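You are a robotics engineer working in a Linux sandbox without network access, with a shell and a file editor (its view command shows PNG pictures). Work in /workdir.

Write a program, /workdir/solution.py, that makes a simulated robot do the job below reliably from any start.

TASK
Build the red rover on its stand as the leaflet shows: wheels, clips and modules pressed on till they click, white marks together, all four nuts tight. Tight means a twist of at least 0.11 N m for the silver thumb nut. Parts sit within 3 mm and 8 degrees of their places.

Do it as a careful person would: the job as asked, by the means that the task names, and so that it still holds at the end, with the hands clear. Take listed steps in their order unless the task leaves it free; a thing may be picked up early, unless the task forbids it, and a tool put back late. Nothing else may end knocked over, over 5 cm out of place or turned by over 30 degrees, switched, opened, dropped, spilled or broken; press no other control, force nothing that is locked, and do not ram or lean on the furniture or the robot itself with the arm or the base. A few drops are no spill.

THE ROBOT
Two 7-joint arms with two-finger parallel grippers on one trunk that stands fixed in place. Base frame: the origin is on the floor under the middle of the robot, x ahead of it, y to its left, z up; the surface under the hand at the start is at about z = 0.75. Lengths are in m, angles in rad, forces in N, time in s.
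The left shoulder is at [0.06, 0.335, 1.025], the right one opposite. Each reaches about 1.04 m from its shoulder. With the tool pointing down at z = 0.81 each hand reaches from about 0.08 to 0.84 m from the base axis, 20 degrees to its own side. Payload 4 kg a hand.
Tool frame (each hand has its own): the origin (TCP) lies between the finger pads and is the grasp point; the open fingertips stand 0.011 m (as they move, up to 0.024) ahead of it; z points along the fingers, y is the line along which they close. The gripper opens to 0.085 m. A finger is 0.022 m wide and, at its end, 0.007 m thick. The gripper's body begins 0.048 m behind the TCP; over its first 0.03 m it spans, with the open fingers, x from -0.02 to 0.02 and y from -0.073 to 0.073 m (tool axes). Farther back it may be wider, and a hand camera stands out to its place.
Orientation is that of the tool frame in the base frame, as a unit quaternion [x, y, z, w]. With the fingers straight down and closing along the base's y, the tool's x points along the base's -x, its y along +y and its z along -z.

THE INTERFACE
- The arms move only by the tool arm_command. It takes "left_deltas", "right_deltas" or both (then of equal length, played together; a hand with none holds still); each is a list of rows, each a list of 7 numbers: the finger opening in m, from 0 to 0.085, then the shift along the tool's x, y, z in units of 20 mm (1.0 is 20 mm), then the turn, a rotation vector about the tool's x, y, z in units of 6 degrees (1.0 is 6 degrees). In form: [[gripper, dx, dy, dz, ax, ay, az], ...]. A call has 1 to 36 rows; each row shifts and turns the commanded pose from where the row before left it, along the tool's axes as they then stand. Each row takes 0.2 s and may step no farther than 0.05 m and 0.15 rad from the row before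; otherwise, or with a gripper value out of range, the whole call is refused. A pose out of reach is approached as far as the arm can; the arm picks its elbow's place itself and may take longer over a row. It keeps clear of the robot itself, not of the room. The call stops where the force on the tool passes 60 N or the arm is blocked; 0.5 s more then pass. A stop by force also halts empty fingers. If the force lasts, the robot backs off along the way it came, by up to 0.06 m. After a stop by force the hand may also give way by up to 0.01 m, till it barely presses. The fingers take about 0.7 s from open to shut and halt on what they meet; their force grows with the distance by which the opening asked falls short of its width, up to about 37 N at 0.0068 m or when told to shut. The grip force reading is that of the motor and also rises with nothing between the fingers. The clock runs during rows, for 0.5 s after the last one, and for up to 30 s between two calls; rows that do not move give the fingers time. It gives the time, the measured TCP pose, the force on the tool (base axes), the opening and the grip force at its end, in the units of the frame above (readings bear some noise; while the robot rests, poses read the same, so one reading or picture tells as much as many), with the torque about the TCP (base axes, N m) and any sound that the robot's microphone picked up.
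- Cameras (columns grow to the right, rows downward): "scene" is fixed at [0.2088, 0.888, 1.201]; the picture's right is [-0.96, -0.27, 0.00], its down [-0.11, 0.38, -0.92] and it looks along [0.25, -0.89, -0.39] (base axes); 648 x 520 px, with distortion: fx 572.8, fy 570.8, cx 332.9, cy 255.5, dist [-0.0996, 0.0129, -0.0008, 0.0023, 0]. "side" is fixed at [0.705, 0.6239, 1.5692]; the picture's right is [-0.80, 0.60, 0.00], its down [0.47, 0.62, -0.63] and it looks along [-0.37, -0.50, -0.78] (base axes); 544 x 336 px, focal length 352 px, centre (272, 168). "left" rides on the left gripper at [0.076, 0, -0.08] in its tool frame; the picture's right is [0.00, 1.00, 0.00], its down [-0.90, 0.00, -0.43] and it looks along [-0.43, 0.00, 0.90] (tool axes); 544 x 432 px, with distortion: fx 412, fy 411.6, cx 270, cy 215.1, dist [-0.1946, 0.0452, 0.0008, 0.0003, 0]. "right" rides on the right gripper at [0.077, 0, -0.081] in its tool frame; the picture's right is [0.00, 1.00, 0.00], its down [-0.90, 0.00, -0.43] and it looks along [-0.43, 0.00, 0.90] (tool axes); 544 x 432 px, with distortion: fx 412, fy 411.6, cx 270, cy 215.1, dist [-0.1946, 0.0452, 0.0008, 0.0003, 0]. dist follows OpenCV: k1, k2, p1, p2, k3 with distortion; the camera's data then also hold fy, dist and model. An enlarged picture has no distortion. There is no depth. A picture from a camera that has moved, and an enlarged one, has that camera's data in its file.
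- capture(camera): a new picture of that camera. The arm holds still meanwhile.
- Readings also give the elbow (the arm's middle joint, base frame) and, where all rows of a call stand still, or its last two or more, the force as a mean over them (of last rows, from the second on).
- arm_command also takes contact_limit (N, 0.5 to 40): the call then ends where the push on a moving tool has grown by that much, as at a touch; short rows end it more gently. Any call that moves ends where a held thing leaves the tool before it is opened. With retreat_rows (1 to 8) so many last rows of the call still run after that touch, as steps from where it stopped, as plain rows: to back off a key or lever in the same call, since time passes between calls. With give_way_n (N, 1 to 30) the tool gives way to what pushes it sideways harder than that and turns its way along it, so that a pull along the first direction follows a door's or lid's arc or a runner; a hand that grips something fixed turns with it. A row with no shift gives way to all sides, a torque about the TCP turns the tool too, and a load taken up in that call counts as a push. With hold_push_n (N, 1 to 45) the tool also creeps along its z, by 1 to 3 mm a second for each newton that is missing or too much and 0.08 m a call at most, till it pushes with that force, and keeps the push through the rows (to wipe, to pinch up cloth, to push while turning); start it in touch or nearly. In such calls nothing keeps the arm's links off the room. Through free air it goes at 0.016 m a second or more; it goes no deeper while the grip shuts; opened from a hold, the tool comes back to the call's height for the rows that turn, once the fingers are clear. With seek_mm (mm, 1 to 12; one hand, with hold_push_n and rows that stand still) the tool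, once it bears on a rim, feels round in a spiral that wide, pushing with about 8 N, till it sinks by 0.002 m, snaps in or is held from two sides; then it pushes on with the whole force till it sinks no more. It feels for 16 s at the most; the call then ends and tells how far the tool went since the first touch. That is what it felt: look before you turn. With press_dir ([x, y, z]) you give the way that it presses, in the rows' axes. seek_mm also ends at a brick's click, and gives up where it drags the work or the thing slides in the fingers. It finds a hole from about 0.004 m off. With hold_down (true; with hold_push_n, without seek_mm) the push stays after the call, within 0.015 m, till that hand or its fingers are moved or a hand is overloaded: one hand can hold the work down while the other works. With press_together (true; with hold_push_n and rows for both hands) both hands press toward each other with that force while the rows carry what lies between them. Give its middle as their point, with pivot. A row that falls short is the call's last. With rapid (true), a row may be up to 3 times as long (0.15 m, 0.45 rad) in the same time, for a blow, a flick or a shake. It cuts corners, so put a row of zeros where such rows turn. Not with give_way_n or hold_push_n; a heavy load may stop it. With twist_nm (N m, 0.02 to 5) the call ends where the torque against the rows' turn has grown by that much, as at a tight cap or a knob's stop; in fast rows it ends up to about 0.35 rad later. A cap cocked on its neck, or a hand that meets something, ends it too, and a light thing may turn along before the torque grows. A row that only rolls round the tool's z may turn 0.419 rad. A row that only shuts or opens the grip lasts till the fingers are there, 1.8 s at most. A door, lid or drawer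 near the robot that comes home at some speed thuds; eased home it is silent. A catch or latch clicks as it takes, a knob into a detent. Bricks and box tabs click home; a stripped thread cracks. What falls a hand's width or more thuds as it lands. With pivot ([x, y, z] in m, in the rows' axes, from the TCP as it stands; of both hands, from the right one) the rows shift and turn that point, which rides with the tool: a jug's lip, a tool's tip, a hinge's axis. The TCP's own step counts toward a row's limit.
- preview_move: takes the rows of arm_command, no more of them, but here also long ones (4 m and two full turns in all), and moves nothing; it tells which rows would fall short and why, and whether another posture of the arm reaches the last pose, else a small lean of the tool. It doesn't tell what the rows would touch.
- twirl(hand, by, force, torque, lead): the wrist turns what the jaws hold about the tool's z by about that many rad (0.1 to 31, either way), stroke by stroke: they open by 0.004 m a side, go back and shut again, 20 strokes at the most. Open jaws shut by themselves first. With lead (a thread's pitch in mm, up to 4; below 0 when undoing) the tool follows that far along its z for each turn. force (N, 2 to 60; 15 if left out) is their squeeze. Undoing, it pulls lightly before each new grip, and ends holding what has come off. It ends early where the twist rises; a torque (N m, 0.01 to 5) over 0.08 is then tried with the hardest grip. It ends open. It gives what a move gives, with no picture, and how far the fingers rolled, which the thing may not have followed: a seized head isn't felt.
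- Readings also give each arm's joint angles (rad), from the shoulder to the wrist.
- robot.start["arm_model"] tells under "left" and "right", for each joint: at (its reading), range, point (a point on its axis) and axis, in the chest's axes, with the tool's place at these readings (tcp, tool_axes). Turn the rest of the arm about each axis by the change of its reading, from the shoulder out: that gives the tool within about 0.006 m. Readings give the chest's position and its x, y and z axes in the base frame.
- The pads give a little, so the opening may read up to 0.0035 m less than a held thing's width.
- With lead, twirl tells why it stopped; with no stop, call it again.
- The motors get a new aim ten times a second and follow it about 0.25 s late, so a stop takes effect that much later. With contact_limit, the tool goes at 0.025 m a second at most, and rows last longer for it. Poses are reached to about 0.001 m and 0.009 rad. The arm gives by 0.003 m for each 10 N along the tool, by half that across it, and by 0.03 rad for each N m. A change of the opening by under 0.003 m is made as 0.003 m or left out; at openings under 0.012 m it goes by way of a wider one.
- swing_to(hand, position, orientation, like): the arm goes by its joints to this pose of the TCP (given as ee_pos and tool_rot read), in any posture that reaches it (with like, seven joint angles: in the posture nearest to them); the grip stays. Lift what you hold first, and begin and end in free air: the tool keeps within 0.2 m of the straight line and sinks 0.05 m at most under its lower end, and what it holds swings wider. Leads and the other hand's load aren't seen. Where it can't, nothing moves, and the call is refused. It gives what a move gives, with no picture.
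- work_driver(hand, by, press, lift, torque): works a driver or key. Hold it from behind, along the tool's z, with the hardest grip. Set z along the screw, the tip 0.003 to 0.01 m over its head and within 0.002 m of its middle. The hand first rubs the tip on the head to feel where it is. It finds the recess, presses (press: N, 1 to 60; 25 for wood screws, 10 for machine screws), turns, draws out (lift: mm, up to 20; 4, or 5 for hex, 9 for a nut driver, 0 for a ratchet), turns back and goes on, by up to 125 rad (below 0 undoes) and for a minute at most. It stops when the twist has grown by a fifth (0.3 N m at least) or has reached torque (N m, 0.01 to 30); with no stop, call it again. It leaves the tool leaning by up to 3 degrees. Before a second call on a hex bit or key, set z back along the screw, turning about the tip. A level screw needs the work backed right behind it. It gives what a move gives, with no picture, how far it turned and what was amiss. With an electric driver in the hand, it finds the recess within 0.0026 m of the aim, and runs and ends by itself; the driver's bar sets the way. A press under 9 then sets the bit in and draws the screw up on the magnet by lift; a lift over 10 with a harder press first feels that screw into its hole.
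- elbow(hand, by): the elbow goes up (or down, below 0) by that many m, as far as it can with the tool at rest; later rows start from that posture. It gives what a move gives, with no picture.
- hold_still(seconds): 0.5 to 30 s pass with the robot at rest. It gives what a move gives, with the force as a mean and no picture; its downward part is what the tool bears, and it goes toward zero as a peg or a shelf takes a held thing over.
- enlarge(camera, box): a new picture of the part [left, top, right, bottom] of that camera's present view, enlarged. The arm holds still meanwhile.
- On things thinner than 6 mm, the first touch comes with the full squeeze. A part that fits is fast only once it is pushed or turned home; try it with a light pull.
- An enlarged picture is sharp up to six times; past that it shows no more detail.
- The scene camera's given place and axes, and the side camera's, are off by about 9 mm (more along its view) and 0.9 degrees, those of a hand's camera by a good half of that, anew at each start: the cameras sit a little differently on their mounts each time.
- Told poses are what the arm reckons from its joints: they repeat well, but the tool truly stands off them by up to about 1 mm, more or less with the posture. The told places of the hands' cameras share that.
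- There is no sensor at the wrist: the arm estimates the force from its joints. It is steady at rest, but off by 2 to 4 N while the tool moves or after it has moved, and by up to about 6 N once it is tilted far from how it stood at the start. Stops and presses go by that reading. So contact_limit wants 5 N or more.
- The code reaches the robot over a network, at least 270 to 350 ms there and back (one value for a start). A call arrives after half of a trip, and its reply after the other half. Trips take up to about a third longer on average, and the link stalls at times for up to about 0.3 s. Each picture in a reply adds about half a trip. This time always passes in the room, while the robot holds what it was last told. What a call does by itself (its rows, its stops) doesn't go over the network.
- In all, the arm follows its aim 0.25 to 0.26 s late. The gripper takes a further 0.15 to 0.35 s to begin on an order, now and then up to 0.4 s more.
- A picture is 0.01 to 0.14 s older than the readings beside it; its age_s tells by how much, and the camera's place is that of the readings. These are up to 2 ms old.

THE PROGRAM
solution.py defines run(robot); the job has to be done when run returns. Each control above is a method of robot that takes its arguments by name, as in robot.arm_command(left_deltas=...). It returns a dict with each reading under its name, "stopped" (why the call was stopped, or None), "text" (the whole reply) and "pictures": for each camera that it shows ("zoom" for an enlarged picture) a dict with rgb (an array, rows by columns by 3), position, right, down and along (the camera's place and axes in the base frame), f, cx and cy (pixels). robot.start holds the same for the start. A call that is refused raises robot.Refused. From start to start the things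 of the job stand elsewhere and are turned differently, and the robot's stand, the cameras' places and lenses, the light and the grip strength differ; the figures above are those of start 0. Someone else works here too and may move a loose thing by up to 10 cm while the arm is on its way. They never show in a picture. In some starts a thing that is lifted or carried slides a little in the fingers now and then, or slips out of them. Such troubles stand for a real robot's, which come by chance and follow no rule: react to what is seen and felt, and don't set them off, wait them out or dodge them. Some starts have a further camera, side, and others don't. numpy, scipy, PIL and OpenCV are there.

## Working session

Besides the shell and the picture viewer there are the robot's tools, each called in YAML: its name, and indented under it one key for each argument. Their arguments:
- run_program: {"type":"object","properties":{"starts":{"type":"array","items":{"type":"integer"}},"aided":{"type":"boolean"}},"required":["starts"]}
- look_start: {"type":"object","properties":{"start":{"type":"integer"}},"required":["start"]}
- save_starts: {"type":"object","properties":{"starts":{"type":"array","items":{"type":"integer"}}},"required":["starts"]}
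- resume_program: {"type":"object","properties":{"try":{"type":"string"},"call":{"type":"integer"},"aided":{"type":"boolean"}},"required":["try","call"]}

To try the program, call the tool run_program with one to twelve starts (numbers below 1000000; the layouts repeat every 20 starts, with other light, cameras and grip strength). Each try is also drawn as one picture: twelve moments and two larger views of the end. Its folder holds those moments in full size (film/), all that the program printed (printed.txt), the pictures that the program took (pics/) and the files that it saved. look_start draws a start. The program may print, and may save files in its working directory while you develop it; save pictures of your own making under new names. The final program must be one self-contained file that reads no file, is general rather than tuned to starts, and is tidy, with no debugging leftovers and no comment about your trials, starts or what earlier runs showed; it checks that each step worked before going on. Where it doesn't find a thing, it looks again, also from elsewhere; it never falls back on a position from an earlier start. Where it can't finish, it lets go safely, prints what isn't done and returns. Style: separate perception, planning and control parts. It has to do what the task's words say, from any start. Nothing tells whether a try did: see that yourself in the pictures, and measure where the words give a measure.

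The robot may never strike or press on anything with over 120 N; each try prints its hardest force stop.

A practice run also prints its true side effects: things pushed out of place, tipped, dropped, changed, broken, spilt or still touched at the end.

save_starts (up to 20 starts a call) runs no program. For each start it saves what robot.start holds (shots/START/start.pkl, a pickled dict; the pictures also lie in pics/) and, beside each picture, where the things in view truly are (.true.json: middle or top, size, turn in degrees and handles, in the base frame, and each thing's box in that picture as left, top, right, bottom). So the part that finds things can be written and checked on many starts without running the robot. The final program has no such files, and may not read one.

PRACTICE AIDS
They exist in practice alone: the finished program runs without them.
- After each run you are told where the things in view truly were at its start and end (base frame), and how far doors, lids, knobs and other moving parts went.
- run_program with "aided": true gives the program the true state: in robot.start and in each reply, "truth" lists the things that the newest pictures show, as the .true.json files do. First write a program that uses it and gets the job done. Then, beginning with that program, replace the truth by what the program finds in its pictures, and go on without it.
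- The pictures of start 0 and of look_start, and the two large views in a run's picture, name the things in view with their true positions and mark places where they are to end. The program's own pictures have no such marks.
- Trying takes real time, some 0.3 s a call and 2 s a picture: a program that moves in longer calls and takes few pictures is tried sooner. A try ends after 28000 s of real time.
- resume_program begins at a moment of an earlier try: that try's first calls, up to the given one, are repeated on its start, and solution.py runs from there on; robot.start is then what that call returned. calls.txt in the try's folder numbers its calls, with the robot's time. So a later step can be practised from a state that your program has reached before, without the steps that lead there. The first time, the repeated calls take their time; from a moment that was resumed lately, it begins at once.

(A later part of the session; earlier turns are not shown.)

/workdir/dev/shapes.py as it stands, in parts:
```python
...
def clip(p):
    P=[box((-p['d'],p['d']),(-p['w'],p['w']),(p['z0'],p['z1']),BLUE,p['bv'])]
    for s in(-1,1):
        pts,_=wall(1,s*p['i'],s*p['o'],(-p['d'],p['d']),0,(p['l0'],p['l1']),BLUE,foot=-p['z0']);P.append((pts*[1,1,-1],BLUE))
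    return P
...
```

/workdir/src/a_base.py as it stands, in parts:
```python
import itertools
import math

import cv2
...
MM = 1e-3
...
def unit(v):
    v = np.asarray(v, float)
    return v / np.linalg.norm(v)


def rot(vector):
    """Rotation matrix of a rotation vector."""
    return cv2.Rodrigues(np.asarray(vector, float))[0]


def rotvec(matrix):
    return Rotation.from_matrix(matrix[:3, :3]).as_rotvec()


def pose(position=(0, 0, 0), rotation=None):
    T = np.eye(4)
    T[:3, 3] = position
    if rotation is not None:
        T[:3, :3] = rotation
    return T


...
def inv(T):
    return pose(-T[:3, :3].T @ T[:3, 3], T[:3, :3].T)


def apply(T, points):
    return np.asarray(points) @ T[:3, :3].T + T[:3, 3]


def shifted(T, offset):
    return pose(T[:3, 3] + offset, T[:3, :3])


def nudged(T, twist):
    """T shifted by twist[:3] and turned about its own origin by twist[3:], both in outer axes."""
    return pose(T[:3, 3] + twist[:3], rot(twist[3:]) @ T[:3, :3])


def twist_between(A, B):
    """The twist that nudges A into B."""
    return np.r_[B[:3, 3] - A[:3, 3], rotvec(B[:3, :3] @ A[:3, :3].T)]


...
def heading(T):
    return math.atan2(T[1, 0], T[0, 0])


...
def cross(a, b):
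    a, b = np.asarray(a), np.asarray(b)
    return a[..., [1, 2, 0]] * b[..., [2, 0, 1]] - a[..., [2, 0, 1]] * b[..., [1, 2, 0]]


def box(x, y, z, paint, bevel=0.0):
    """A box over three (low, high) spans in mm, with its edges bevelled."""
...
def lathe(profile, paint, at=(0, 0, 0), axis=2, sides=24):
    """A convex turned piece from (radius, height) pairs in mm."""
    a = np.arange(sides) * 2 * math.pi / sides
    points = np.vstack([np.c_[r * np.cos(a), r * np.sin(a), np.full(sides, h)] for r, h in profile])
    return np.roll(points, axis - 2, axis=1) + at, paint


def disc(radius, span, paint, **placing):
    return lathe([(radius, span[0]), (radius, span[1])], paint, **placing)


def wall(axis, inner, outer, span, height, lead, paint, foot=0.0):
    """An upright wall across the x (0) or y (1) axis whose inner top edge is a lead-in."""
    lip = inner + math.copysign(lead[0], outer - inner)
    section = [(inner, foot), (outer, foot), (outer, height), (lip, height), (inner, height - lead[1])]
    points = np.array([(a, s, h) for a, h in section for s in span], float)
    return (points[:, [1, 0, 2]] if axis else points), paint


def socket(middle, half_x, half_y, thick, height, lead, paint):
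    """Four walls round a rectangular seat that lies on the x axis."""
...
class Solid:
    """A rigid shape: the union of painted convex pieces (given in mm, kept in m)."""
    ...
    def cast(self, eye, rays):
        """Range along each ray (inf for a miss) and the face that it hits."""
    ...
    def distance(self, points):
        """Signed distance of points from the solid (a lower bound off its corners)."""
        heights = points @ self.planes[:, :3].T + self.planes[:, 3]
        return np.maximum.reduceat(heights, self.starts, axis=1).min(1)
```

View /workdir/view/a.png

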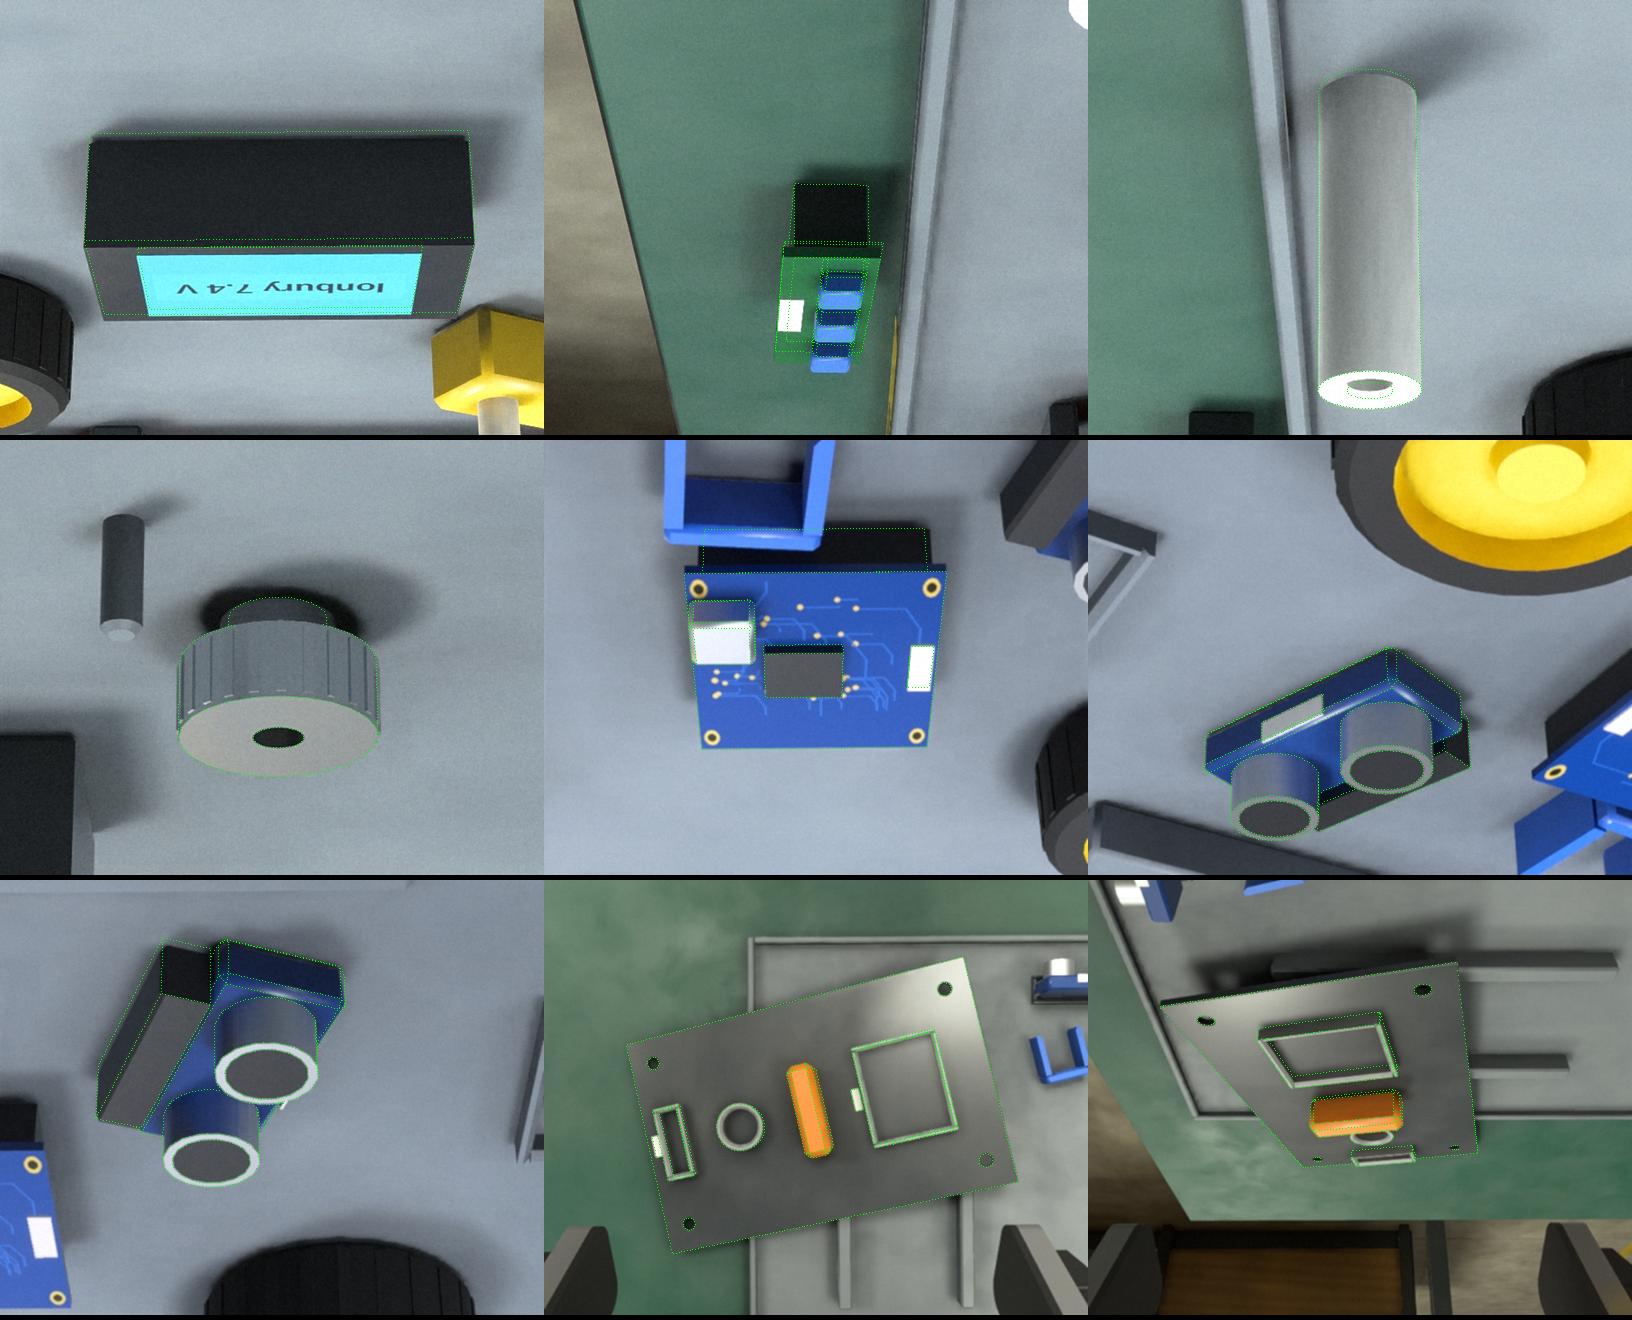

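```bash
cd /workdir
python3 - <<'E'
s=open('/workdir/src/a_base.py').read()
s=s.replace('''import itertools
import math
''','''import functools
import itertools
import math
from dataclasses import dataclass, field
''')
s+='''
    @functools.cached_property
    def wire(self):
        """Points along the edges, close enough to stand for the solid in a contact test."""
        ends = self.vertices[self.edges[:, :2]]
        counts = np.ceil(np.linalg.norm(ends[:, 1] - ends[:, 0], axis=1) / (self.radius / 30 + 2 * MM))
        points = np.vstack([np.linspace(a, b, int(n) + 1) for (a, b), n in zip(ends, counts)])
        return points[np.unique(np.round(points / (1.5 * MM)), axis=0, return_index=True)[1]]

    def box_distance(self, points):
        """Distance of points from the bounding box."""
        return np.linalg.norm(np.maximum(np.abs(points - self.middle) - (self.high - self.middle), 0), axis=1)


def clearance(a, Ta, b, Tb, far):
    """Distance between two placed solids (below 0 if they overlap), or `far` if it is more."""
    if np.linalg.norm(apply(Ta, a.middle) - apply(Tb, b.middle)) > a.radius + b.radius + far:
        return far
    b_in_a = inv(Ta) @ Tb
    least = far
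    for solid, points in ((a, apply(b_in_a, b.wire)), (b, apply(inv(b_in_a), a.wire))):
        points = points[solid.box_distance(points) < least]
        if len(points):
            least = min(least, solid.distance(points).min())
    return least
'''
open('/workdir/src/a_base.py','w').write(s)
E
cat > src/b_models.py <<'E'
from a_base import *


# ======================================================================================
# Models: the gripper, the kit and the leaflet's steps (lengths in mm)
# ======================================================================================

BARE, RED, YELLOW, BLUE, ORANGE, GREEN, CYAN, BLACK, WHITE, STEEL, GREY, HOLE = range(12)

PAD_HALF_WIDTH = 11 * MM
PAD_LENGTH = 37 * MM
FULLY_OPEN = 0.085
CAMERA_IN_TOOL = pose([0.0765, 0, -0.0805], np.c_[Y, unit([-0.903, 0, -0.43]), unit([-0.43, 0, 0.903])])


def fingertip(opening):
    """How far the fingertips stand ahead of the TCP at this opening."""
    return math.sqrt(0.05715 ** 2 - (opening / 2 - 0.0058) ** 2) - 0.03285


def finger_pieces(opening):
    w, tip = opening / 2 / MM, fingertip(opening) / MM
    joint = (60.5 + 7.5 * min(1.0, w / 28), -61 - 27 * (w / 42.5) ** 1.1)
    links = [(w + 1, tip - 38, 13.5), (w + 15, tip - 38, 13.5), (w + 27, tip - 41, 13.5), (w + 31, tip - 49, 18),
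             (w + 1, tip - 50, 18), (*joint, 19.5), (joint[0] - 8, joint[1] - 8, 19.5), (6, -78, 19.5)]
    pieces = []
    for s in (-1, 1):
        pieces += [box((-11, 11), (s * w, s * (w + 7.3)), (tip - 38, tip), BLACK),
                   box((-8.5, 8.5), (s * (w + 7), s * (w + 13.5)), (tip - 40, tip - 6), BLACK),
                   (np.array([(e * x, s * y, z) for y, z, x in links for e in (-1, 1)]), BLACK)]
    return pieces


@functools.cache
def fingers(opening_mm):
    return Solid(finger_pieces(opening_mm * MM))


PALM = Solid([
    (np.array([(e * x, s * y, z) for x, y, z in ((20, 18, -48), (20, 42, -78), (20, 42, -102))
               for e in (-1, 1) for s in (-1, 1)], float), BLACK),
    disc(39, (-135, -97), BLACK, sides=10),
    box((-55, -30), (-30, 30), (-119, -81), BLACK),
    (np.array([(x, y, z) for x, z in ((98, -102), (86, -77), (60, -89), (73, -115), (36, -123), (36, -110))
               for y in (-15, 15)], float), BLACK),
    box((30, 80), (-48, 48), (-166, -131), WHITE)])
WRIST = Solid([disc(50, (-355, -133), WHITE, sides=10)])

LEAD_IN = (1.45, 1.55)
STUDS = [(x, y) for x in (-86, 86) for y in (-48, 48)]
MOTOR_SEAT, CLIP_SEAT, AXLE = (-33.5, 46, 11.2), (-36, 46, 0), (-55, 66, 11.2)
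BATTERY_SEAT, LINE_SEAT = 22, 82
CONTROLLER_SEAT, BEACON_SEAT, SONAR_SEAT = -52, 42, 83
SPACER_LENGTH, DECK_THICKNESS = 42, 4
TRAY_LEVEL, BENCH_LEVEL = -25.6 * MM, -30.6 * MM


def mark(x, half_y, top):
    return box(x, (-half_y, half_y), (top - 0.3, top + 0.2), WHITE)


def chassis_pieces():
    pieces = [box((-100, 100), (-63, 63), (-4, 0), RED, 0.5), mark((92.4, 96.7), 6.1, 0)]
    pieces += socket(BATTERY_SEAT, 34.4, 17.4, 2.4, 6.9, LEAD_IN, BLACK)
    pieces += socket(LINE_SEAT, 6.4, 22.4, 2.4, 5.9, LEAD_IN, BLACK)
    x, y, _ = MOTOR_SEAT
    for side, end in itertools.product((-1, 1), repeat=2):
        pieces.append(wall(0, x + end * 33, x + end * 35.9, (side * (y - 12.4), side * (y + 12.4)), 8.6, LEAD_IN, BLACK))
        pieces += [wall(1, side * y + end * 9.8, side * y + end * 12.4, span, 5.7, LEAD_IN, BLACK)
                   for span in ((x - 33, -42.9), (-29.1, -13.1))]
    for at in STUDS:
        pieces += [disc(2.35, (0, 41.2), GREY, at=(*at, 0), sides=16),
                   lathe([(2.5, 41.2), (2.5, 52.7), (1.5, 54.4)], STEEL, at=(*at, 0), sides=16)]
    return pieces


def motor_pieces():
    at = (AXLE[0] - MOTOR_SEAT[0], 0, 0)
    return [box((-32.5, 4.6), (-11.2, 11.2), (-9.5, 9.5), YELLOW, 2),
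            box((4.5, 9.5), (-11.2, 11.2), (-9.5, 9.5), YELLOW, 1.1),
            box((9.5, 27.5), (-10.4, 10.4), (-8.6, 8.6), STEEL, 3.8),
            box((27.5, 32.5), (-11.2, 11.2), (-9.5, 9.5), BLACK, 1.1),
            disc(4.6, (9.5, 19.6), WHITE, at=at, sides=16),
            lathe([(2.7, 19.6), (2.7, 28.4), (1.7, 29.5)], WHITE, at=at, sides=16)]


def clip_pieces():
    legs = [wall(1, s * 9.8, s * 12.8, (-6, 6), 0, (1.25, 2), BLUE, foot=-23)[0] * (1, 1, -1) for s in (-1, 1)]
    return [box((-6, 6), (-12.8, 12.8), (23, 28), BLUE, 1.1)] + [(leg, BLUE) for leg in legs]


def wheel_pieces():
    return [lathe([(26, 0), (28.1, 2.4), (28.1, 19.6), (26, 22)], BLACK, sides=32),
            disc(20, (-0.02, 22.02), YELLOW, sides=32)]


def battery_pieces():
    return [box((-34, 34), (-17, 17), (0, 22), BLACK), box((-25, 25), (-14, 14), (21, 22.1), CYAN)]


def line_sensor_pieces():
    return [box((-6, 6), (-22, 22), (0, 10.5), BLACK), box((-8, 8), (-24, 24), (10.5, 12.5), GREEN),
            mark((3.5, 7.8), 7, 12.5)] + [
            box((-5.6, 1.6), (y - 3.6, y + 3.6), (12.5, 16.3), BLUE, 0.7) for y in (-15, 0, 15)]


def spacer_pieces():
    return [disc(6.5, (0, SPACER_LENGTH), WHITE), disc(2.9, (-0.02, SPACER_LENGTH + 0.02), HOLE, sides=16)]


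def nut_pieces():
    return [disc(6, (0, 5), STEEL), disc(11, (5, 14), STEEL), disc(2.8, (-0.02, 14.02), HOLE, sides=16)]


def deck_pieces():
    pieces = [box((-100, 100), (-63, 63), (-DECK_THICKNESS, 0), BLACK), box((-7, 7), (-25, 25), (0, 20), ORANGE, 2.9),
              mark((92.2, 96.5), 6.1, 0), mark((-27.7, -23.4), 6.1, 0),
              disc(13.1, (0, 6), GREY, at=(BEACON_SEAT, 0, 0))]
    pieces += socket(CONTROLLER_SEAT, 20.4, 25.4, 2.4, 6, LEAD_IN, GREY)
    pieces += socket(SONAR_SEAT, 5.4, 18.4, 2.4, 6, LEAD_IN, GREY)
    return pieces + [disc(3.7, (-1, 0.02), HOLE, at=(*at, 0), sides=16) for at in STUDS]


def beacon_pieces():
    return [disc(10, (0, 10.5), BLACK), lathe([(10, 10.5), (10, 26), (8.4, 30.5), (3.6, 33.7)], ORANGE)]


def sonar_pieces():
    pieces = [box((-5, 5), (-18, 18), (0, 8), BLACK), box((-5, 3), (-22.5, 22.5), (8, 29), BLUE, 1.2),
              mark((-1, 3.1), 7, 29)]
    for y in (-13, 13):
        pieces += [disc(8.05, (3, 12), STEEL, at=(0, y, 18.8), axis=0, sides=16),
                   disc(6.55, (3, 12.1), BLACK, at=(0, y, 18.8), axis=0, sides=16)]
    return pieces


def controller_pieces():
    return [box((-20, 20), (-25, 25), (0, 10.4), BLACK), box((-22, 22), (-27.5, 27.5), (10.4, 12), BLUE),
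            box((-9, 5), (-7, 7), (12, 14), BLACK), box((-21.5, -10.5), (9, 21), (12, 18), STEEL, 0.8),
            mark((17.1, 21.2), 7, 12)]


CHASSIS = Solid(chassis_pieces())
E
cat > src/c_vision.py <<'E'
from b_models import *


# ======================================================================================
# Perception: fitting the models' edges to pictures
# ======================================================================================

HUES = {RED: (2, 14, 0.22), YELLOW: (50, 14, 0.25), BLUE: (222, 17, 0.30),
        ORANGE: (26, 12, 0.42), GREEN: (130, 40, 0.15), CYAN: (182, 16, 0.25)}
TINT = np.zeros((12, 3))
for _paint, _rgb in {RED: (1, 0, 0), YELLOW: (1, 0.8, 0), BLUE: (0, 0.3, 1), ORANGE: (1, 0.45, 0),
                     GREEN: (0, 1, 0.2), CYAN: (0, 1, 1)}.items():
    TINT[_paint] = unit(np.array(_rgb) - np.mean(_rgb))
SHADE = np.zeros(12)
SHADE[[BLACK, HOLE, WHITE]] = -0.6, -1.0, 1.0
EDGE_BINS = 8


def ramp(value, low, high):
    return np.clip((value - low) / (high - low), 0, 1)


class View:
    """A picture, the place of its camera, and what of the robot stands in it."""

    def __init__(self, picture, correction=None, bias=(0, 0, 0), blockers=()):
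        u, _, vt = np.linalg.svd(np.c_[picture["right"], picture["down"], picture["along"]])
        self.told = pose(picture["position"], u @ vt)
        self.T = shifted(self.told if correction is None else self.told @ correction, bias)
        self.f = np.array([picture["f"], picture.get("fy", picture["f"])], float)
        self.centre = np.array([picture["cx"], picture["cy"]], float)
        self.dist = np.array(picture["dist"], float) if "dist" in picture else None
        self.rgb = np.ascontiguousarray(picture["rgb"][..., :3])
        self.size = np.array(self.rgb.shape[1::-1])
        self.blockers = list(blockers)

    def reduced(self, factor):
        """The same view with fewer pixels."""
        if factor > 0.8:
            return self
        size = np.maximum(np.round(self.size * factor), 16).astype(int)
        small = View.__new__(View)
        small.told, small.T, small.dist, small.blockers, small.size = self.told, self.T, self.dist, self.blockers, size
        small.rgb = cv2.resize(self.rgb, tuple(size), interpolation=cv2.INTER_AREA)
        small.f, small.centre = self.f * size / self.size, (self.centre + 0.5) * size / self.size - 0.5
        return small

    @property
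    def eye(self):
        return self.T[:3, 3]

    def project(self, points):
        local = (np.asarray(points) - self.eye) @ self.T[:3, :3]
        p = local[..., :2] / np.maximum(local[..., 2:], 0.01)
        if self.dist is not None:
            k1, k2, p1, p2, k3 = self.dist
            r2 = np.minimum((p * p).sum(-1, keepdims=True), 4)
            p = (p * (1 + r2 * (k1 + r2 * (k2 + r2 * k3))) + 2 * p * (p @ [p2, p1])[..., None] + r2 * [p2, p1])
        return p * self.f + self.centre

    def on_level(self, pixel, z):
        """The point at height z that shows at this pixel."""
        p = (np.asarray(pixel, float) - self.centre) / self.f
        if self.dist is not None:
            p = cv2.undistortPoints(p.reshape(1, 1, 2), np.eye(3), self.dist).ravel()
        ray = self.T[:3, :3] @ np.r_[p, 1]
        return self.eye + ray * (z - self.eye[2]) / min(ray[2], -0.05)

    def scale(self, point):
        """Pixels for each metre at this point."""
        return self.f[0] / max(0.02, (point - self.eye) @ self.T[:3, 2])

    def inside(self, pixels, border=3):
        return ((pixels >= border) & (pixels <= self.size - 1 - border)).all(-1)

    def hidden(self, points, others=(), slack=0.5 * MM):
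        """Which points lie behind the fingers or the other (solid, pose) pairs."""
        rays = points - self.eye
        ranges = np.linalg.norm(rays, axis=1)
        rays = rays / ranges[:, None]
        hidden = np.zeros(len(points), bool)
        for solid, T in [*self.blockers, *others]:
            toward = apply(T, solid.middle) - self.eye
            along = rays @ toward
            near = np.flatnonzero((toward @ toward - along ** 2 < solid.radius ** 2) & (along - solid.radius < ranges))
            if len(near):
                hidden[near] |= solid.cast(apply(inv(T), self.eye), rays[near] @ T[:3, :3])[0] < ranges[near] - slack
        return hidden

    def shows(self, points, others=(), border=3):
        points = np.atleast_2d(points)
        return self.inside(self.project(points), border) & ~self.hidden(points, others)

    @functools.cached_property
    def smooth(self):
        return cv2.GaussianBlur(self.rgb.astype(np.float32) / 255, (0, 0), 0.8)

    @functools.cached_property
    def grain(self):
        """The size of the brightness steps that noise alone makes."""
        steps = np.linalg.norm(self.smooth[::3, 1:] - self.smooth[::3, :-1], axis=2)
        return max(0.003, float(np.median(steps)))

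    @functools.cached_property
    def paints(self):
        """For each paint, how well each pixel agrees with it (0 to 1)."""
        hue, saturation, value = cv2.split(cv2.cvtColor(self.smooth, cv2.COLOR_RGB2HSV))
        maps = np.zeros((12, *hue.shape), np.float32)
        for paint, (middle, width, least) in HUES.items():
            off = np.abs((hue - middle + 180) % 360 - 180)
            maps[paint] = (ramp(off, width + 5, width - 3) * ramp(saturation, least - 0.06, least + 0.08)
                           * ramp(value * saturation, 0.03, 0.07))
        plain = np.maximum(ramp(saturation, 0.4, 0.25), ramp(value * saturation, 0.09, 0.05))
        usual = np.median(value)
        maps[[STEEL, GREY]] = plain
        maps[WHITE] = plain * ramp(value, 0.7 * usual, min(0.9, 1.3 * usual))
        maps[BLACK] = plain * (0.6 + 0.4 * ramp(value, usual, 0.6 * usual))
        maps[HOLE] = 0.5 + 0.5 * ramp(value, usual, 0.6 * usual)
        return maps

    @functools.cached_property
    def edge_maps(self):
        """For each direction across an edge, how clearly each pixel lies on one (0 to 1)."""
        gx, gy = (cv2.Sobel(self.smooth, cv2.CV_32F, dx, 1 - dx, scale=1 / 8) for dx in (1, 0))
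        xx, xy, yy = (gx * gx).sum(2), (gx * gy).sum(2), (gy * gy).sum(2)
        steps = [np.sqrt(np.maximum(c * c * xx + 2 * c * s * xy + s * s * yy, 0))
                 for c, s in ((math.cos(a), math.sin(a)) for a in np.arange(EDGE_BINS) * math.pi / EDGE_BINS)]
        maps = []
        for k, across in enumerate(steps):
            excess = np.maximum(across - 1.5 * steps[k - EDGE_BINS // 2] - self.grain, 0)
            maps.append(excess / (excess + 0.02 + 2 * self.grain))
        return np.array(maps, np.float32)


@dataclass
class Outline:
    """Sample points on the edges of a solid that a view should show."""
    points: np.ndarray
    tangents: np.ndarray
    paints: np.ndarray
    weights: np.ndarray

    def project(self, T, view):
        """World points, their pixels, and the unit normals from the first paint to the second."""
        world = apply(T, self.points)
        pixels = view.project(world)
        along = view.project(world + 1e-4 * self.tangents @ T[:3, :3].T) - pixels
        along /= np.linalg.norm(along, axis=1, keepdims=True) + 1e-12
        return world, pixels, along[:, ::-1] * (-1, 1)


def outline_of(solid, T, view, others=(), most=400):
    eye = apply(inv(T), view.eye)
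    facing = solid.planes[:, :3] @ eye + solid.planes[:, 3] > 0
    a, b = facing[solid.edges[:, 2]], facing[solid.edges[:, 3]]
    ends = solid.vertices[solid.edges[(a != b) | (a & b & solid.sharp), :2]]
    pixels = view.project(apply(T, ends))
    lengths = np.minimum(np.linalg.norm(pixels[:, 1] - pixels[:, 0], axis=1), 1500)
    lengths[((pixels < 0).all(1) | (pixels > view.size).all(1)).any(1)] = 0
    reach = np.cumsum(lengths)
    stations = np.arange(0.7, reach[-1], max(2.5, reach[-1] / (1.6 * most)))
    index = np.searchsorted(reach, stations)
    spans = ends[index, 1] - ends[index, 0]
    points = ends[index, 1] - spans * ((reach[index] - stations) / lengths[index])[:, None]
    keep = view.shows(apply(T, points), others)
    points, tangents = points[keep], spans[keep] / np.linalg.norm(spans[keep], axis=1, keepdims=True)

    rays = points - eye
    ranges = np.linalg.norm(rays, axis=1)
    rays /= ranges[:, None]
    aside = cross(rays, tangents)
    sine = np.linalg.norm(aside, axis=1)
    aside *= (1 / view.f[0] / (sine + 1e-9))[:, None]
    hits, faces = (r.reshape(4, -1) for r in
                   solid.cast(eye, np.vstack([rays + k * aside for k in (-1.2, 1.2, -0.02, 0.02)])))
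    paints = np.where(np.isfinite(hits[:2]), solid.paints[faces[:2]], BARE)
    bend = (solid.planes[faces[0], :3] * solid.planes[faces[1], :3]).sum(1)
    border = paints[0] != paints[1]
    keep = (hits[2:].min(0) > ranges - 0.3 * MM) & (sine > 0.15) & (border | ((bend < 0.8) & (paints[0] != BARE)))
    weights = np.where(border, 1.0, np.where(bend < 0.4, 0.5, 0.2))
    return Outline(points[keep], tangents[keep], paints.T[keep], weights[keep])


def find_edges(view, outline, pixels, normals, reach):
    """Offset along each normal to the picture's best matching edge, and how clear that is (0 to 1)."""
    step = 0.5 if reach <= 6 else 1.0
    offsets = np.arange(-reach - 2, reach + 2.01, step)
    profile = 0
    for shift in (-1.5, 0, 1.5):
        at = ((pixels + shift * normals[:, ::-1] * (1, -1))[:, None]
              + offsets[:, None] * normals[:, None]).astype(np.float32)
        profile = profile + cv2.remap(view.smooth, at[..., 0], at[..., 1], cv2.INTER_CUBIC,
                                      borderMode=cv2.BORDER_REPLICATE) / 3
    slope = np.linalg.norm(profile[:, 2:] - profile[:, :-2], axis=2) / (2 * step)
    k = int(2 / step)
    before, after = profile[:, :-2 * k], profile[:, 2 * k:]
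    peak, lower, upper = (slope[:, k - 1 + s:slope.shape[1] - k + 1 + s] for s in (0, -1, 1))

    def tint(rgb):
        return (rgb - rgb.mean(2, keepdims=True)) / (rgb.max(2, keepdims=True) + 0.1)

    first, second = outline.paints.T
    hue_step = ((tint(after) - tint(before)) * (TINT[second] - TINT[first])[:, None]).sum(2)
    shade_step = (after - before).mean(2) * (SHADE[second] - SHADE[first])[:, None]
    agreement = np.clip(0.7 + 0.6 * np.tanh(hue_step / 0.1) + 0.3 * np.tanh(shade_step / 0.05), 0.05, 1.0)
    excess = np.maximum(peak - 1.5 * view.grain, 0)
    clear = np.where((peak >= upper) & (peak > lower), excess / (excess + 0.008 + view.grain), 0) * agreement
    best = (clear * np.exp(-0.5 * (offsets[k:-k] / (0.8 * reach)) ** 2)).argmax(1)
    rows = np.arange(len(best))
    a, b, c = lower[rows, best], peak[rows, best], upper[rows, best]
    fine = np.clip(0.5 * (a - c) / np.minimum(a - 2 * b + c, -1e-6), -0.5, 0.5)
    return offsets[k:-k][best] + fine * step, clear[rows, best]


def edge_equations(view, outline, T, reach):
    """Normal equations for the twist of T that brings the outline onto the picture's edges."""
    if len(outline.points) < 6:
        return np.zeros((6, 6)), np.zeros(6)
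    world, pixels, normals = outline.project(T, view)
    offsets, clear = find_edges(view, outline, pixels, normals, reach)
    weights = outline.weights * clear ** 2 / (1 + (offsets / (0.4 * reach)) ** 2) / max(1.0, reach / 2) ** 2
    push = np.stack([((view.project(world + 1e-5 * axis) - pixels) * normals).sum(1) / 1e-5 for axis in (X, Y, Z)], 1)
    J = np.c_[push, cross(world - T[:3, 3], push)]
    return J.T @ (J * weights[:, None]), J.T @ (weights * offsets)


def spread(shift, angle, axes=None):
    """Weight matrix of a pose that is known to within these shifts and angles along the given axes."""
    frame = np.kron(np.eye(2), np.eye(3) if axes is None else axes)
    sigmas = np.r_[np.broadcast_to(shift, 3), np.broadcast_to(angle, 3)]
    return frame @ np.diag(4 / sigmas ** 2) @ frame.T


def fit_pose(solid, T, views, prior, reach, others=(), expected=None, most=400):
    """Refine a pose, first seeking edges `reach` metres off; `prior` holds it near the expected one."""
    expected = T if expected is None else expected
    widest = max(view.scale(apply(T, solid.middle)) for view in views) * reach
    rounds = max(0, math.ceil(math.log(max(widest, 2) / 2, 1.4))) + 3
    outlines = None
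    for index in range(rounds):
        if index % 3 == 0:
            outlines = [outline_of(solid, T, view, others, most) for view in views]
        H, g = prior.copy(), prior @ twist_between(T, expected)
        for view, outline in zip(views, outlines):
            pixels = view.scale(apply(T, solid.middle)) * reach / 1.4 ** index
            dH, dg = edge_equations(view, outline, T, int(np.clip(round(pixels), 2, 40)))
            H, g = H + dH, g + dg
        T = nudged(T, np.linalg.solve(H, g))
    return T


def face_points(solid, T, view, others=(), across=12):
    """Points spread over the visible faces of a solid, and their paints."""
    eye = apply(inv(T), view.eye)
    toward = unit(solid.middle - eye)
    u = unit(cross(toward, [0.3, 0.5, 0.8]))
    frame = np.array([u, cross(toward, u)])
    flat = (solid.vertices - solid.middle) @ frame.T
    grid = np.stack(np.meshgrid(*(np.linspace(a, b, 2 * across + 1)[1::2] for a, b in zip(flat.min(0), flat.max(0)))), -1)
    rays = solid.middle + grid.reshape(-1, 2) @ frame - eye
    ranges, faces = solid.cast(eye, rays)
    hit = np.isfinite(ranges)
    points = eye + rays[hit] * ranges[hit, None]
    keep = view.shows(apply(T, points), others)
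    return points[keep], solid.paints[faces[hit]][keep], keep.mean() if len(keep) else 0.0


def support(solid, T, view, others=()):
    """How well the picture bears out this pose (0 to 1), and what share of the solid it shows."""
    outline = outline_of(solid, T, view, others)
    points, paints, share = face_points(solid, T, view, others, across=16)
    if len(outline.points) < 10 or len(points) < 5:
        return 0.0, 0.0
    _, pixels, normals = outline.project(T, view)
    slack = max(1.0, 0.2 * MM * view.scale(apply(T, solid.middle)))
    offsets, clear = find_edges(view, outline, pixels, normals, math.ceil(2 * slack))
    edges = np.average(clear * np.exp(-0.5 * (offsets / slack) ** 2), weights=outline.weights)
    u, v = np.round(view.project(apply(T, points))).astype(int).T
    colours = view.paints[paints, v, u].mean()
    return float(edges * (0.35 + 0.65 * colours)), float(share)


def joint_support(solid, T, views, others=()):
    """The support of all views together, each counted by how much of the solid it shows."""
    scores, shares = np.array([support(solid, T, view, others) for view in views]).T
    return float(scores @ shares ** 2 / (shares @ shares + 0.1 * (1 - shares.max())))


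def sweep(solid, T, view, radius, others=()):
    """Slide a solid over the level round T: the scores on a grid, and the grid's offsets."""
    step = 1.6 / view.scale(T[:3, 3])
    line = np.arange(-math.ceil(radius / step), math.ceil(radius / step) + 1) * step
    grid = np.stack(np.meshgrid(line, line), -1).astype(np.float32)
    outline = outline_of(solid, T, view, others, most=110)
    if len(outline.points) < 12:
        return np.zeros(grid.shape[:2]), grid

    def gather(maps, layers, world):
        pixels = view.project(world)
        slopes = np.stack([view.project(world + 5e-3 * axis) - view.project(world - 5e-3 * axis) for axis in (X, Y)]) / 1e-2
        u, v = (np.clip((grid @ slopes[..., k].astype(np.float32) + np.float32(0.5) + pixels[:, k].astype(np.float32))
                        .astype(np.int32), 0, view.size[k] - 1) for k in (0, 1))
        return maps.ravel()[(layers * view.size[1] + v) * view.size[0] + u]

    world, _, normals = outline.project(T, view)
    bins = np.round(np.arctan2(normals[:, 1], normals[:, 0]) / math.pi * EDGE_BINS).astype(int) % EDGE_BINS
    scores = gather(view.edge_maps, bins, world) @ (outline.weights / outline.weights.sum())
    points, paints, _ = face_points(solid, T, view, others, across=8)
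    if len(points):
        scores = scores * (0.25 + 0.75 * gather(view.paints, paints, apply(T, points)).mean(-1))
    return scores, grid


def calibrate(views, T, correction):
    """Fit the chassis and the hand camera's seat on its mount to views from several sides."""
    level = spread([0.05, 0.05, 0.02], [0.002, 0.002, 0.3])
    firmness = spread(0.012, 0.02)
    looseness = np.linalg.inv(spread(0.4 * MM, 0.5 * MM))
    for reach in (22, 18, 14, 10, 8, 6, 4, 3, 2, 2):
        H, g = np.zeros((12, 12)), np.zeros(12)
        H[:6, :6], H[6:, 6:] = level, firmness
        g[:6] = level @ twist_between(T, pose(T[:3, 3], rot(heading(T) * Z)))
        g[6:] = -firmness @ np.r_[correction[:3, 3], rotvec(correction)]
        for view in views:
            view.T = view.told @ correction
            dH, dg = edge_equations(view, outline_of(CHASSIS, T, view, most=600), T, reach)
            softened = np.linalg.inv(np.eye(6) + dH @ looseness)
            R = view.told[:3, :3]
            lever = np.cross(np.eye(3), T[:3, 3] - view.eye)
            J = np.c_[np.eye(6), -np.block([[R, -lever @ R], [np.zeros((3, 3)), R]])]
            H, g = H + J.T @ softened @ dH @ J, g + J.T @ softened @ dg
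        step = np.linalg.solve(H, g)
        T, correction = nudged(T, step[:6]), nudged(correction, step[6:])
    for view in views:
        view.T = view.told @ correction
    return T, correction
E
cat > dev/t1.py <<'E'
import sys,pickle,time;sys.path[:0]=['/workdir/src']
from c_vision import *
L=pickle.load(open('/workdir/runs/006_start5/log.pkl','rb'))
for h in('right','left'):
    vs=[View(e['pic'],blockers=[(fingers(85),e['T'])]) for e in L if e['tag']=='chassis' and e['hand']==h]
    t=time.time();T,c=calibrate(vs,pose([.555,-.125,.781],rot([0,0,3.12])),np.eye(4));print(T[:3,3].round(4),rotvec(T).round(4),c[:3,3].round(4),rotvec(c).round(4),time.time()-t,[np.round(support(CHASSIS,T,v),2) for v in vs])
E
export OMP_NUM_THREADS=1 OPENBLAS_NUM_THREADS=1; python3 dev/t1.py
```

```text
[ 0.5605 -0.1292  0.781 ] [ 1.0000e-04 -1.1000e-03 -3.1391e+00] [-0.0035 -0.002  -0.01  ] [0.0044 0.015  0.0047] 1.2288007736206055 [array([0.7, 1. ]), array([0.66, 1.  ]), array([0.67, 1.  ]), array([0.62, 1.  ]), array([0.62, 1.  ])]
[ 0.5598 -0.1304  0.7811] [ 0.0000e+00 -6.0000e-04  3.1408e+00] [0.0014 0.0006 0.0004] [ 0.0077 -0.0053  0.0074] 1.2137346267700195 [array([0.67, 0.97]), array([0.65, 0.96]), array([0.59, 1.  ]), array([0.68, 1.  ]), array([0.58, 1.  ])]
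```

```bash
cd /workdir; ls; ls src dev view runs; wc -l src/* dev/*.py
```

```text
dev
pics
runs
shots
solution.py
src
start0
view
dev:
cal5.pkl
ch.pkl
ch2.pkl
kin0.py
lib0.py
logm.py
m1.py
m2.py
m3.py
m4.py
meas.py
mont.py
shapes.py
sum.py
t1.py

runs:
002_start0
003_start0
004_start5
005_start1
006_start5

src:
a_base.py
b_models.py
c_vision.py

view:
a.png
b.png
leaflet.png
scene0.png
scene10.png
side0.png
side10.png
  198 src/a_base.py
  143 src/b_models.py
  336 src/c_vision.py
   55 dev/kin0.py
   59 dev/lib0.py
   12 dev/logm.py
   12 dev/m1.py
   21 dev/m2.py
   10 dev/m3.py
   27 dev/m4.py
   95 dev/meas.py
   11 dev/mont.py
   64 dev/shapes.py
   11 dev/sum.py
    6 dev/t1.py
 1060 total
```

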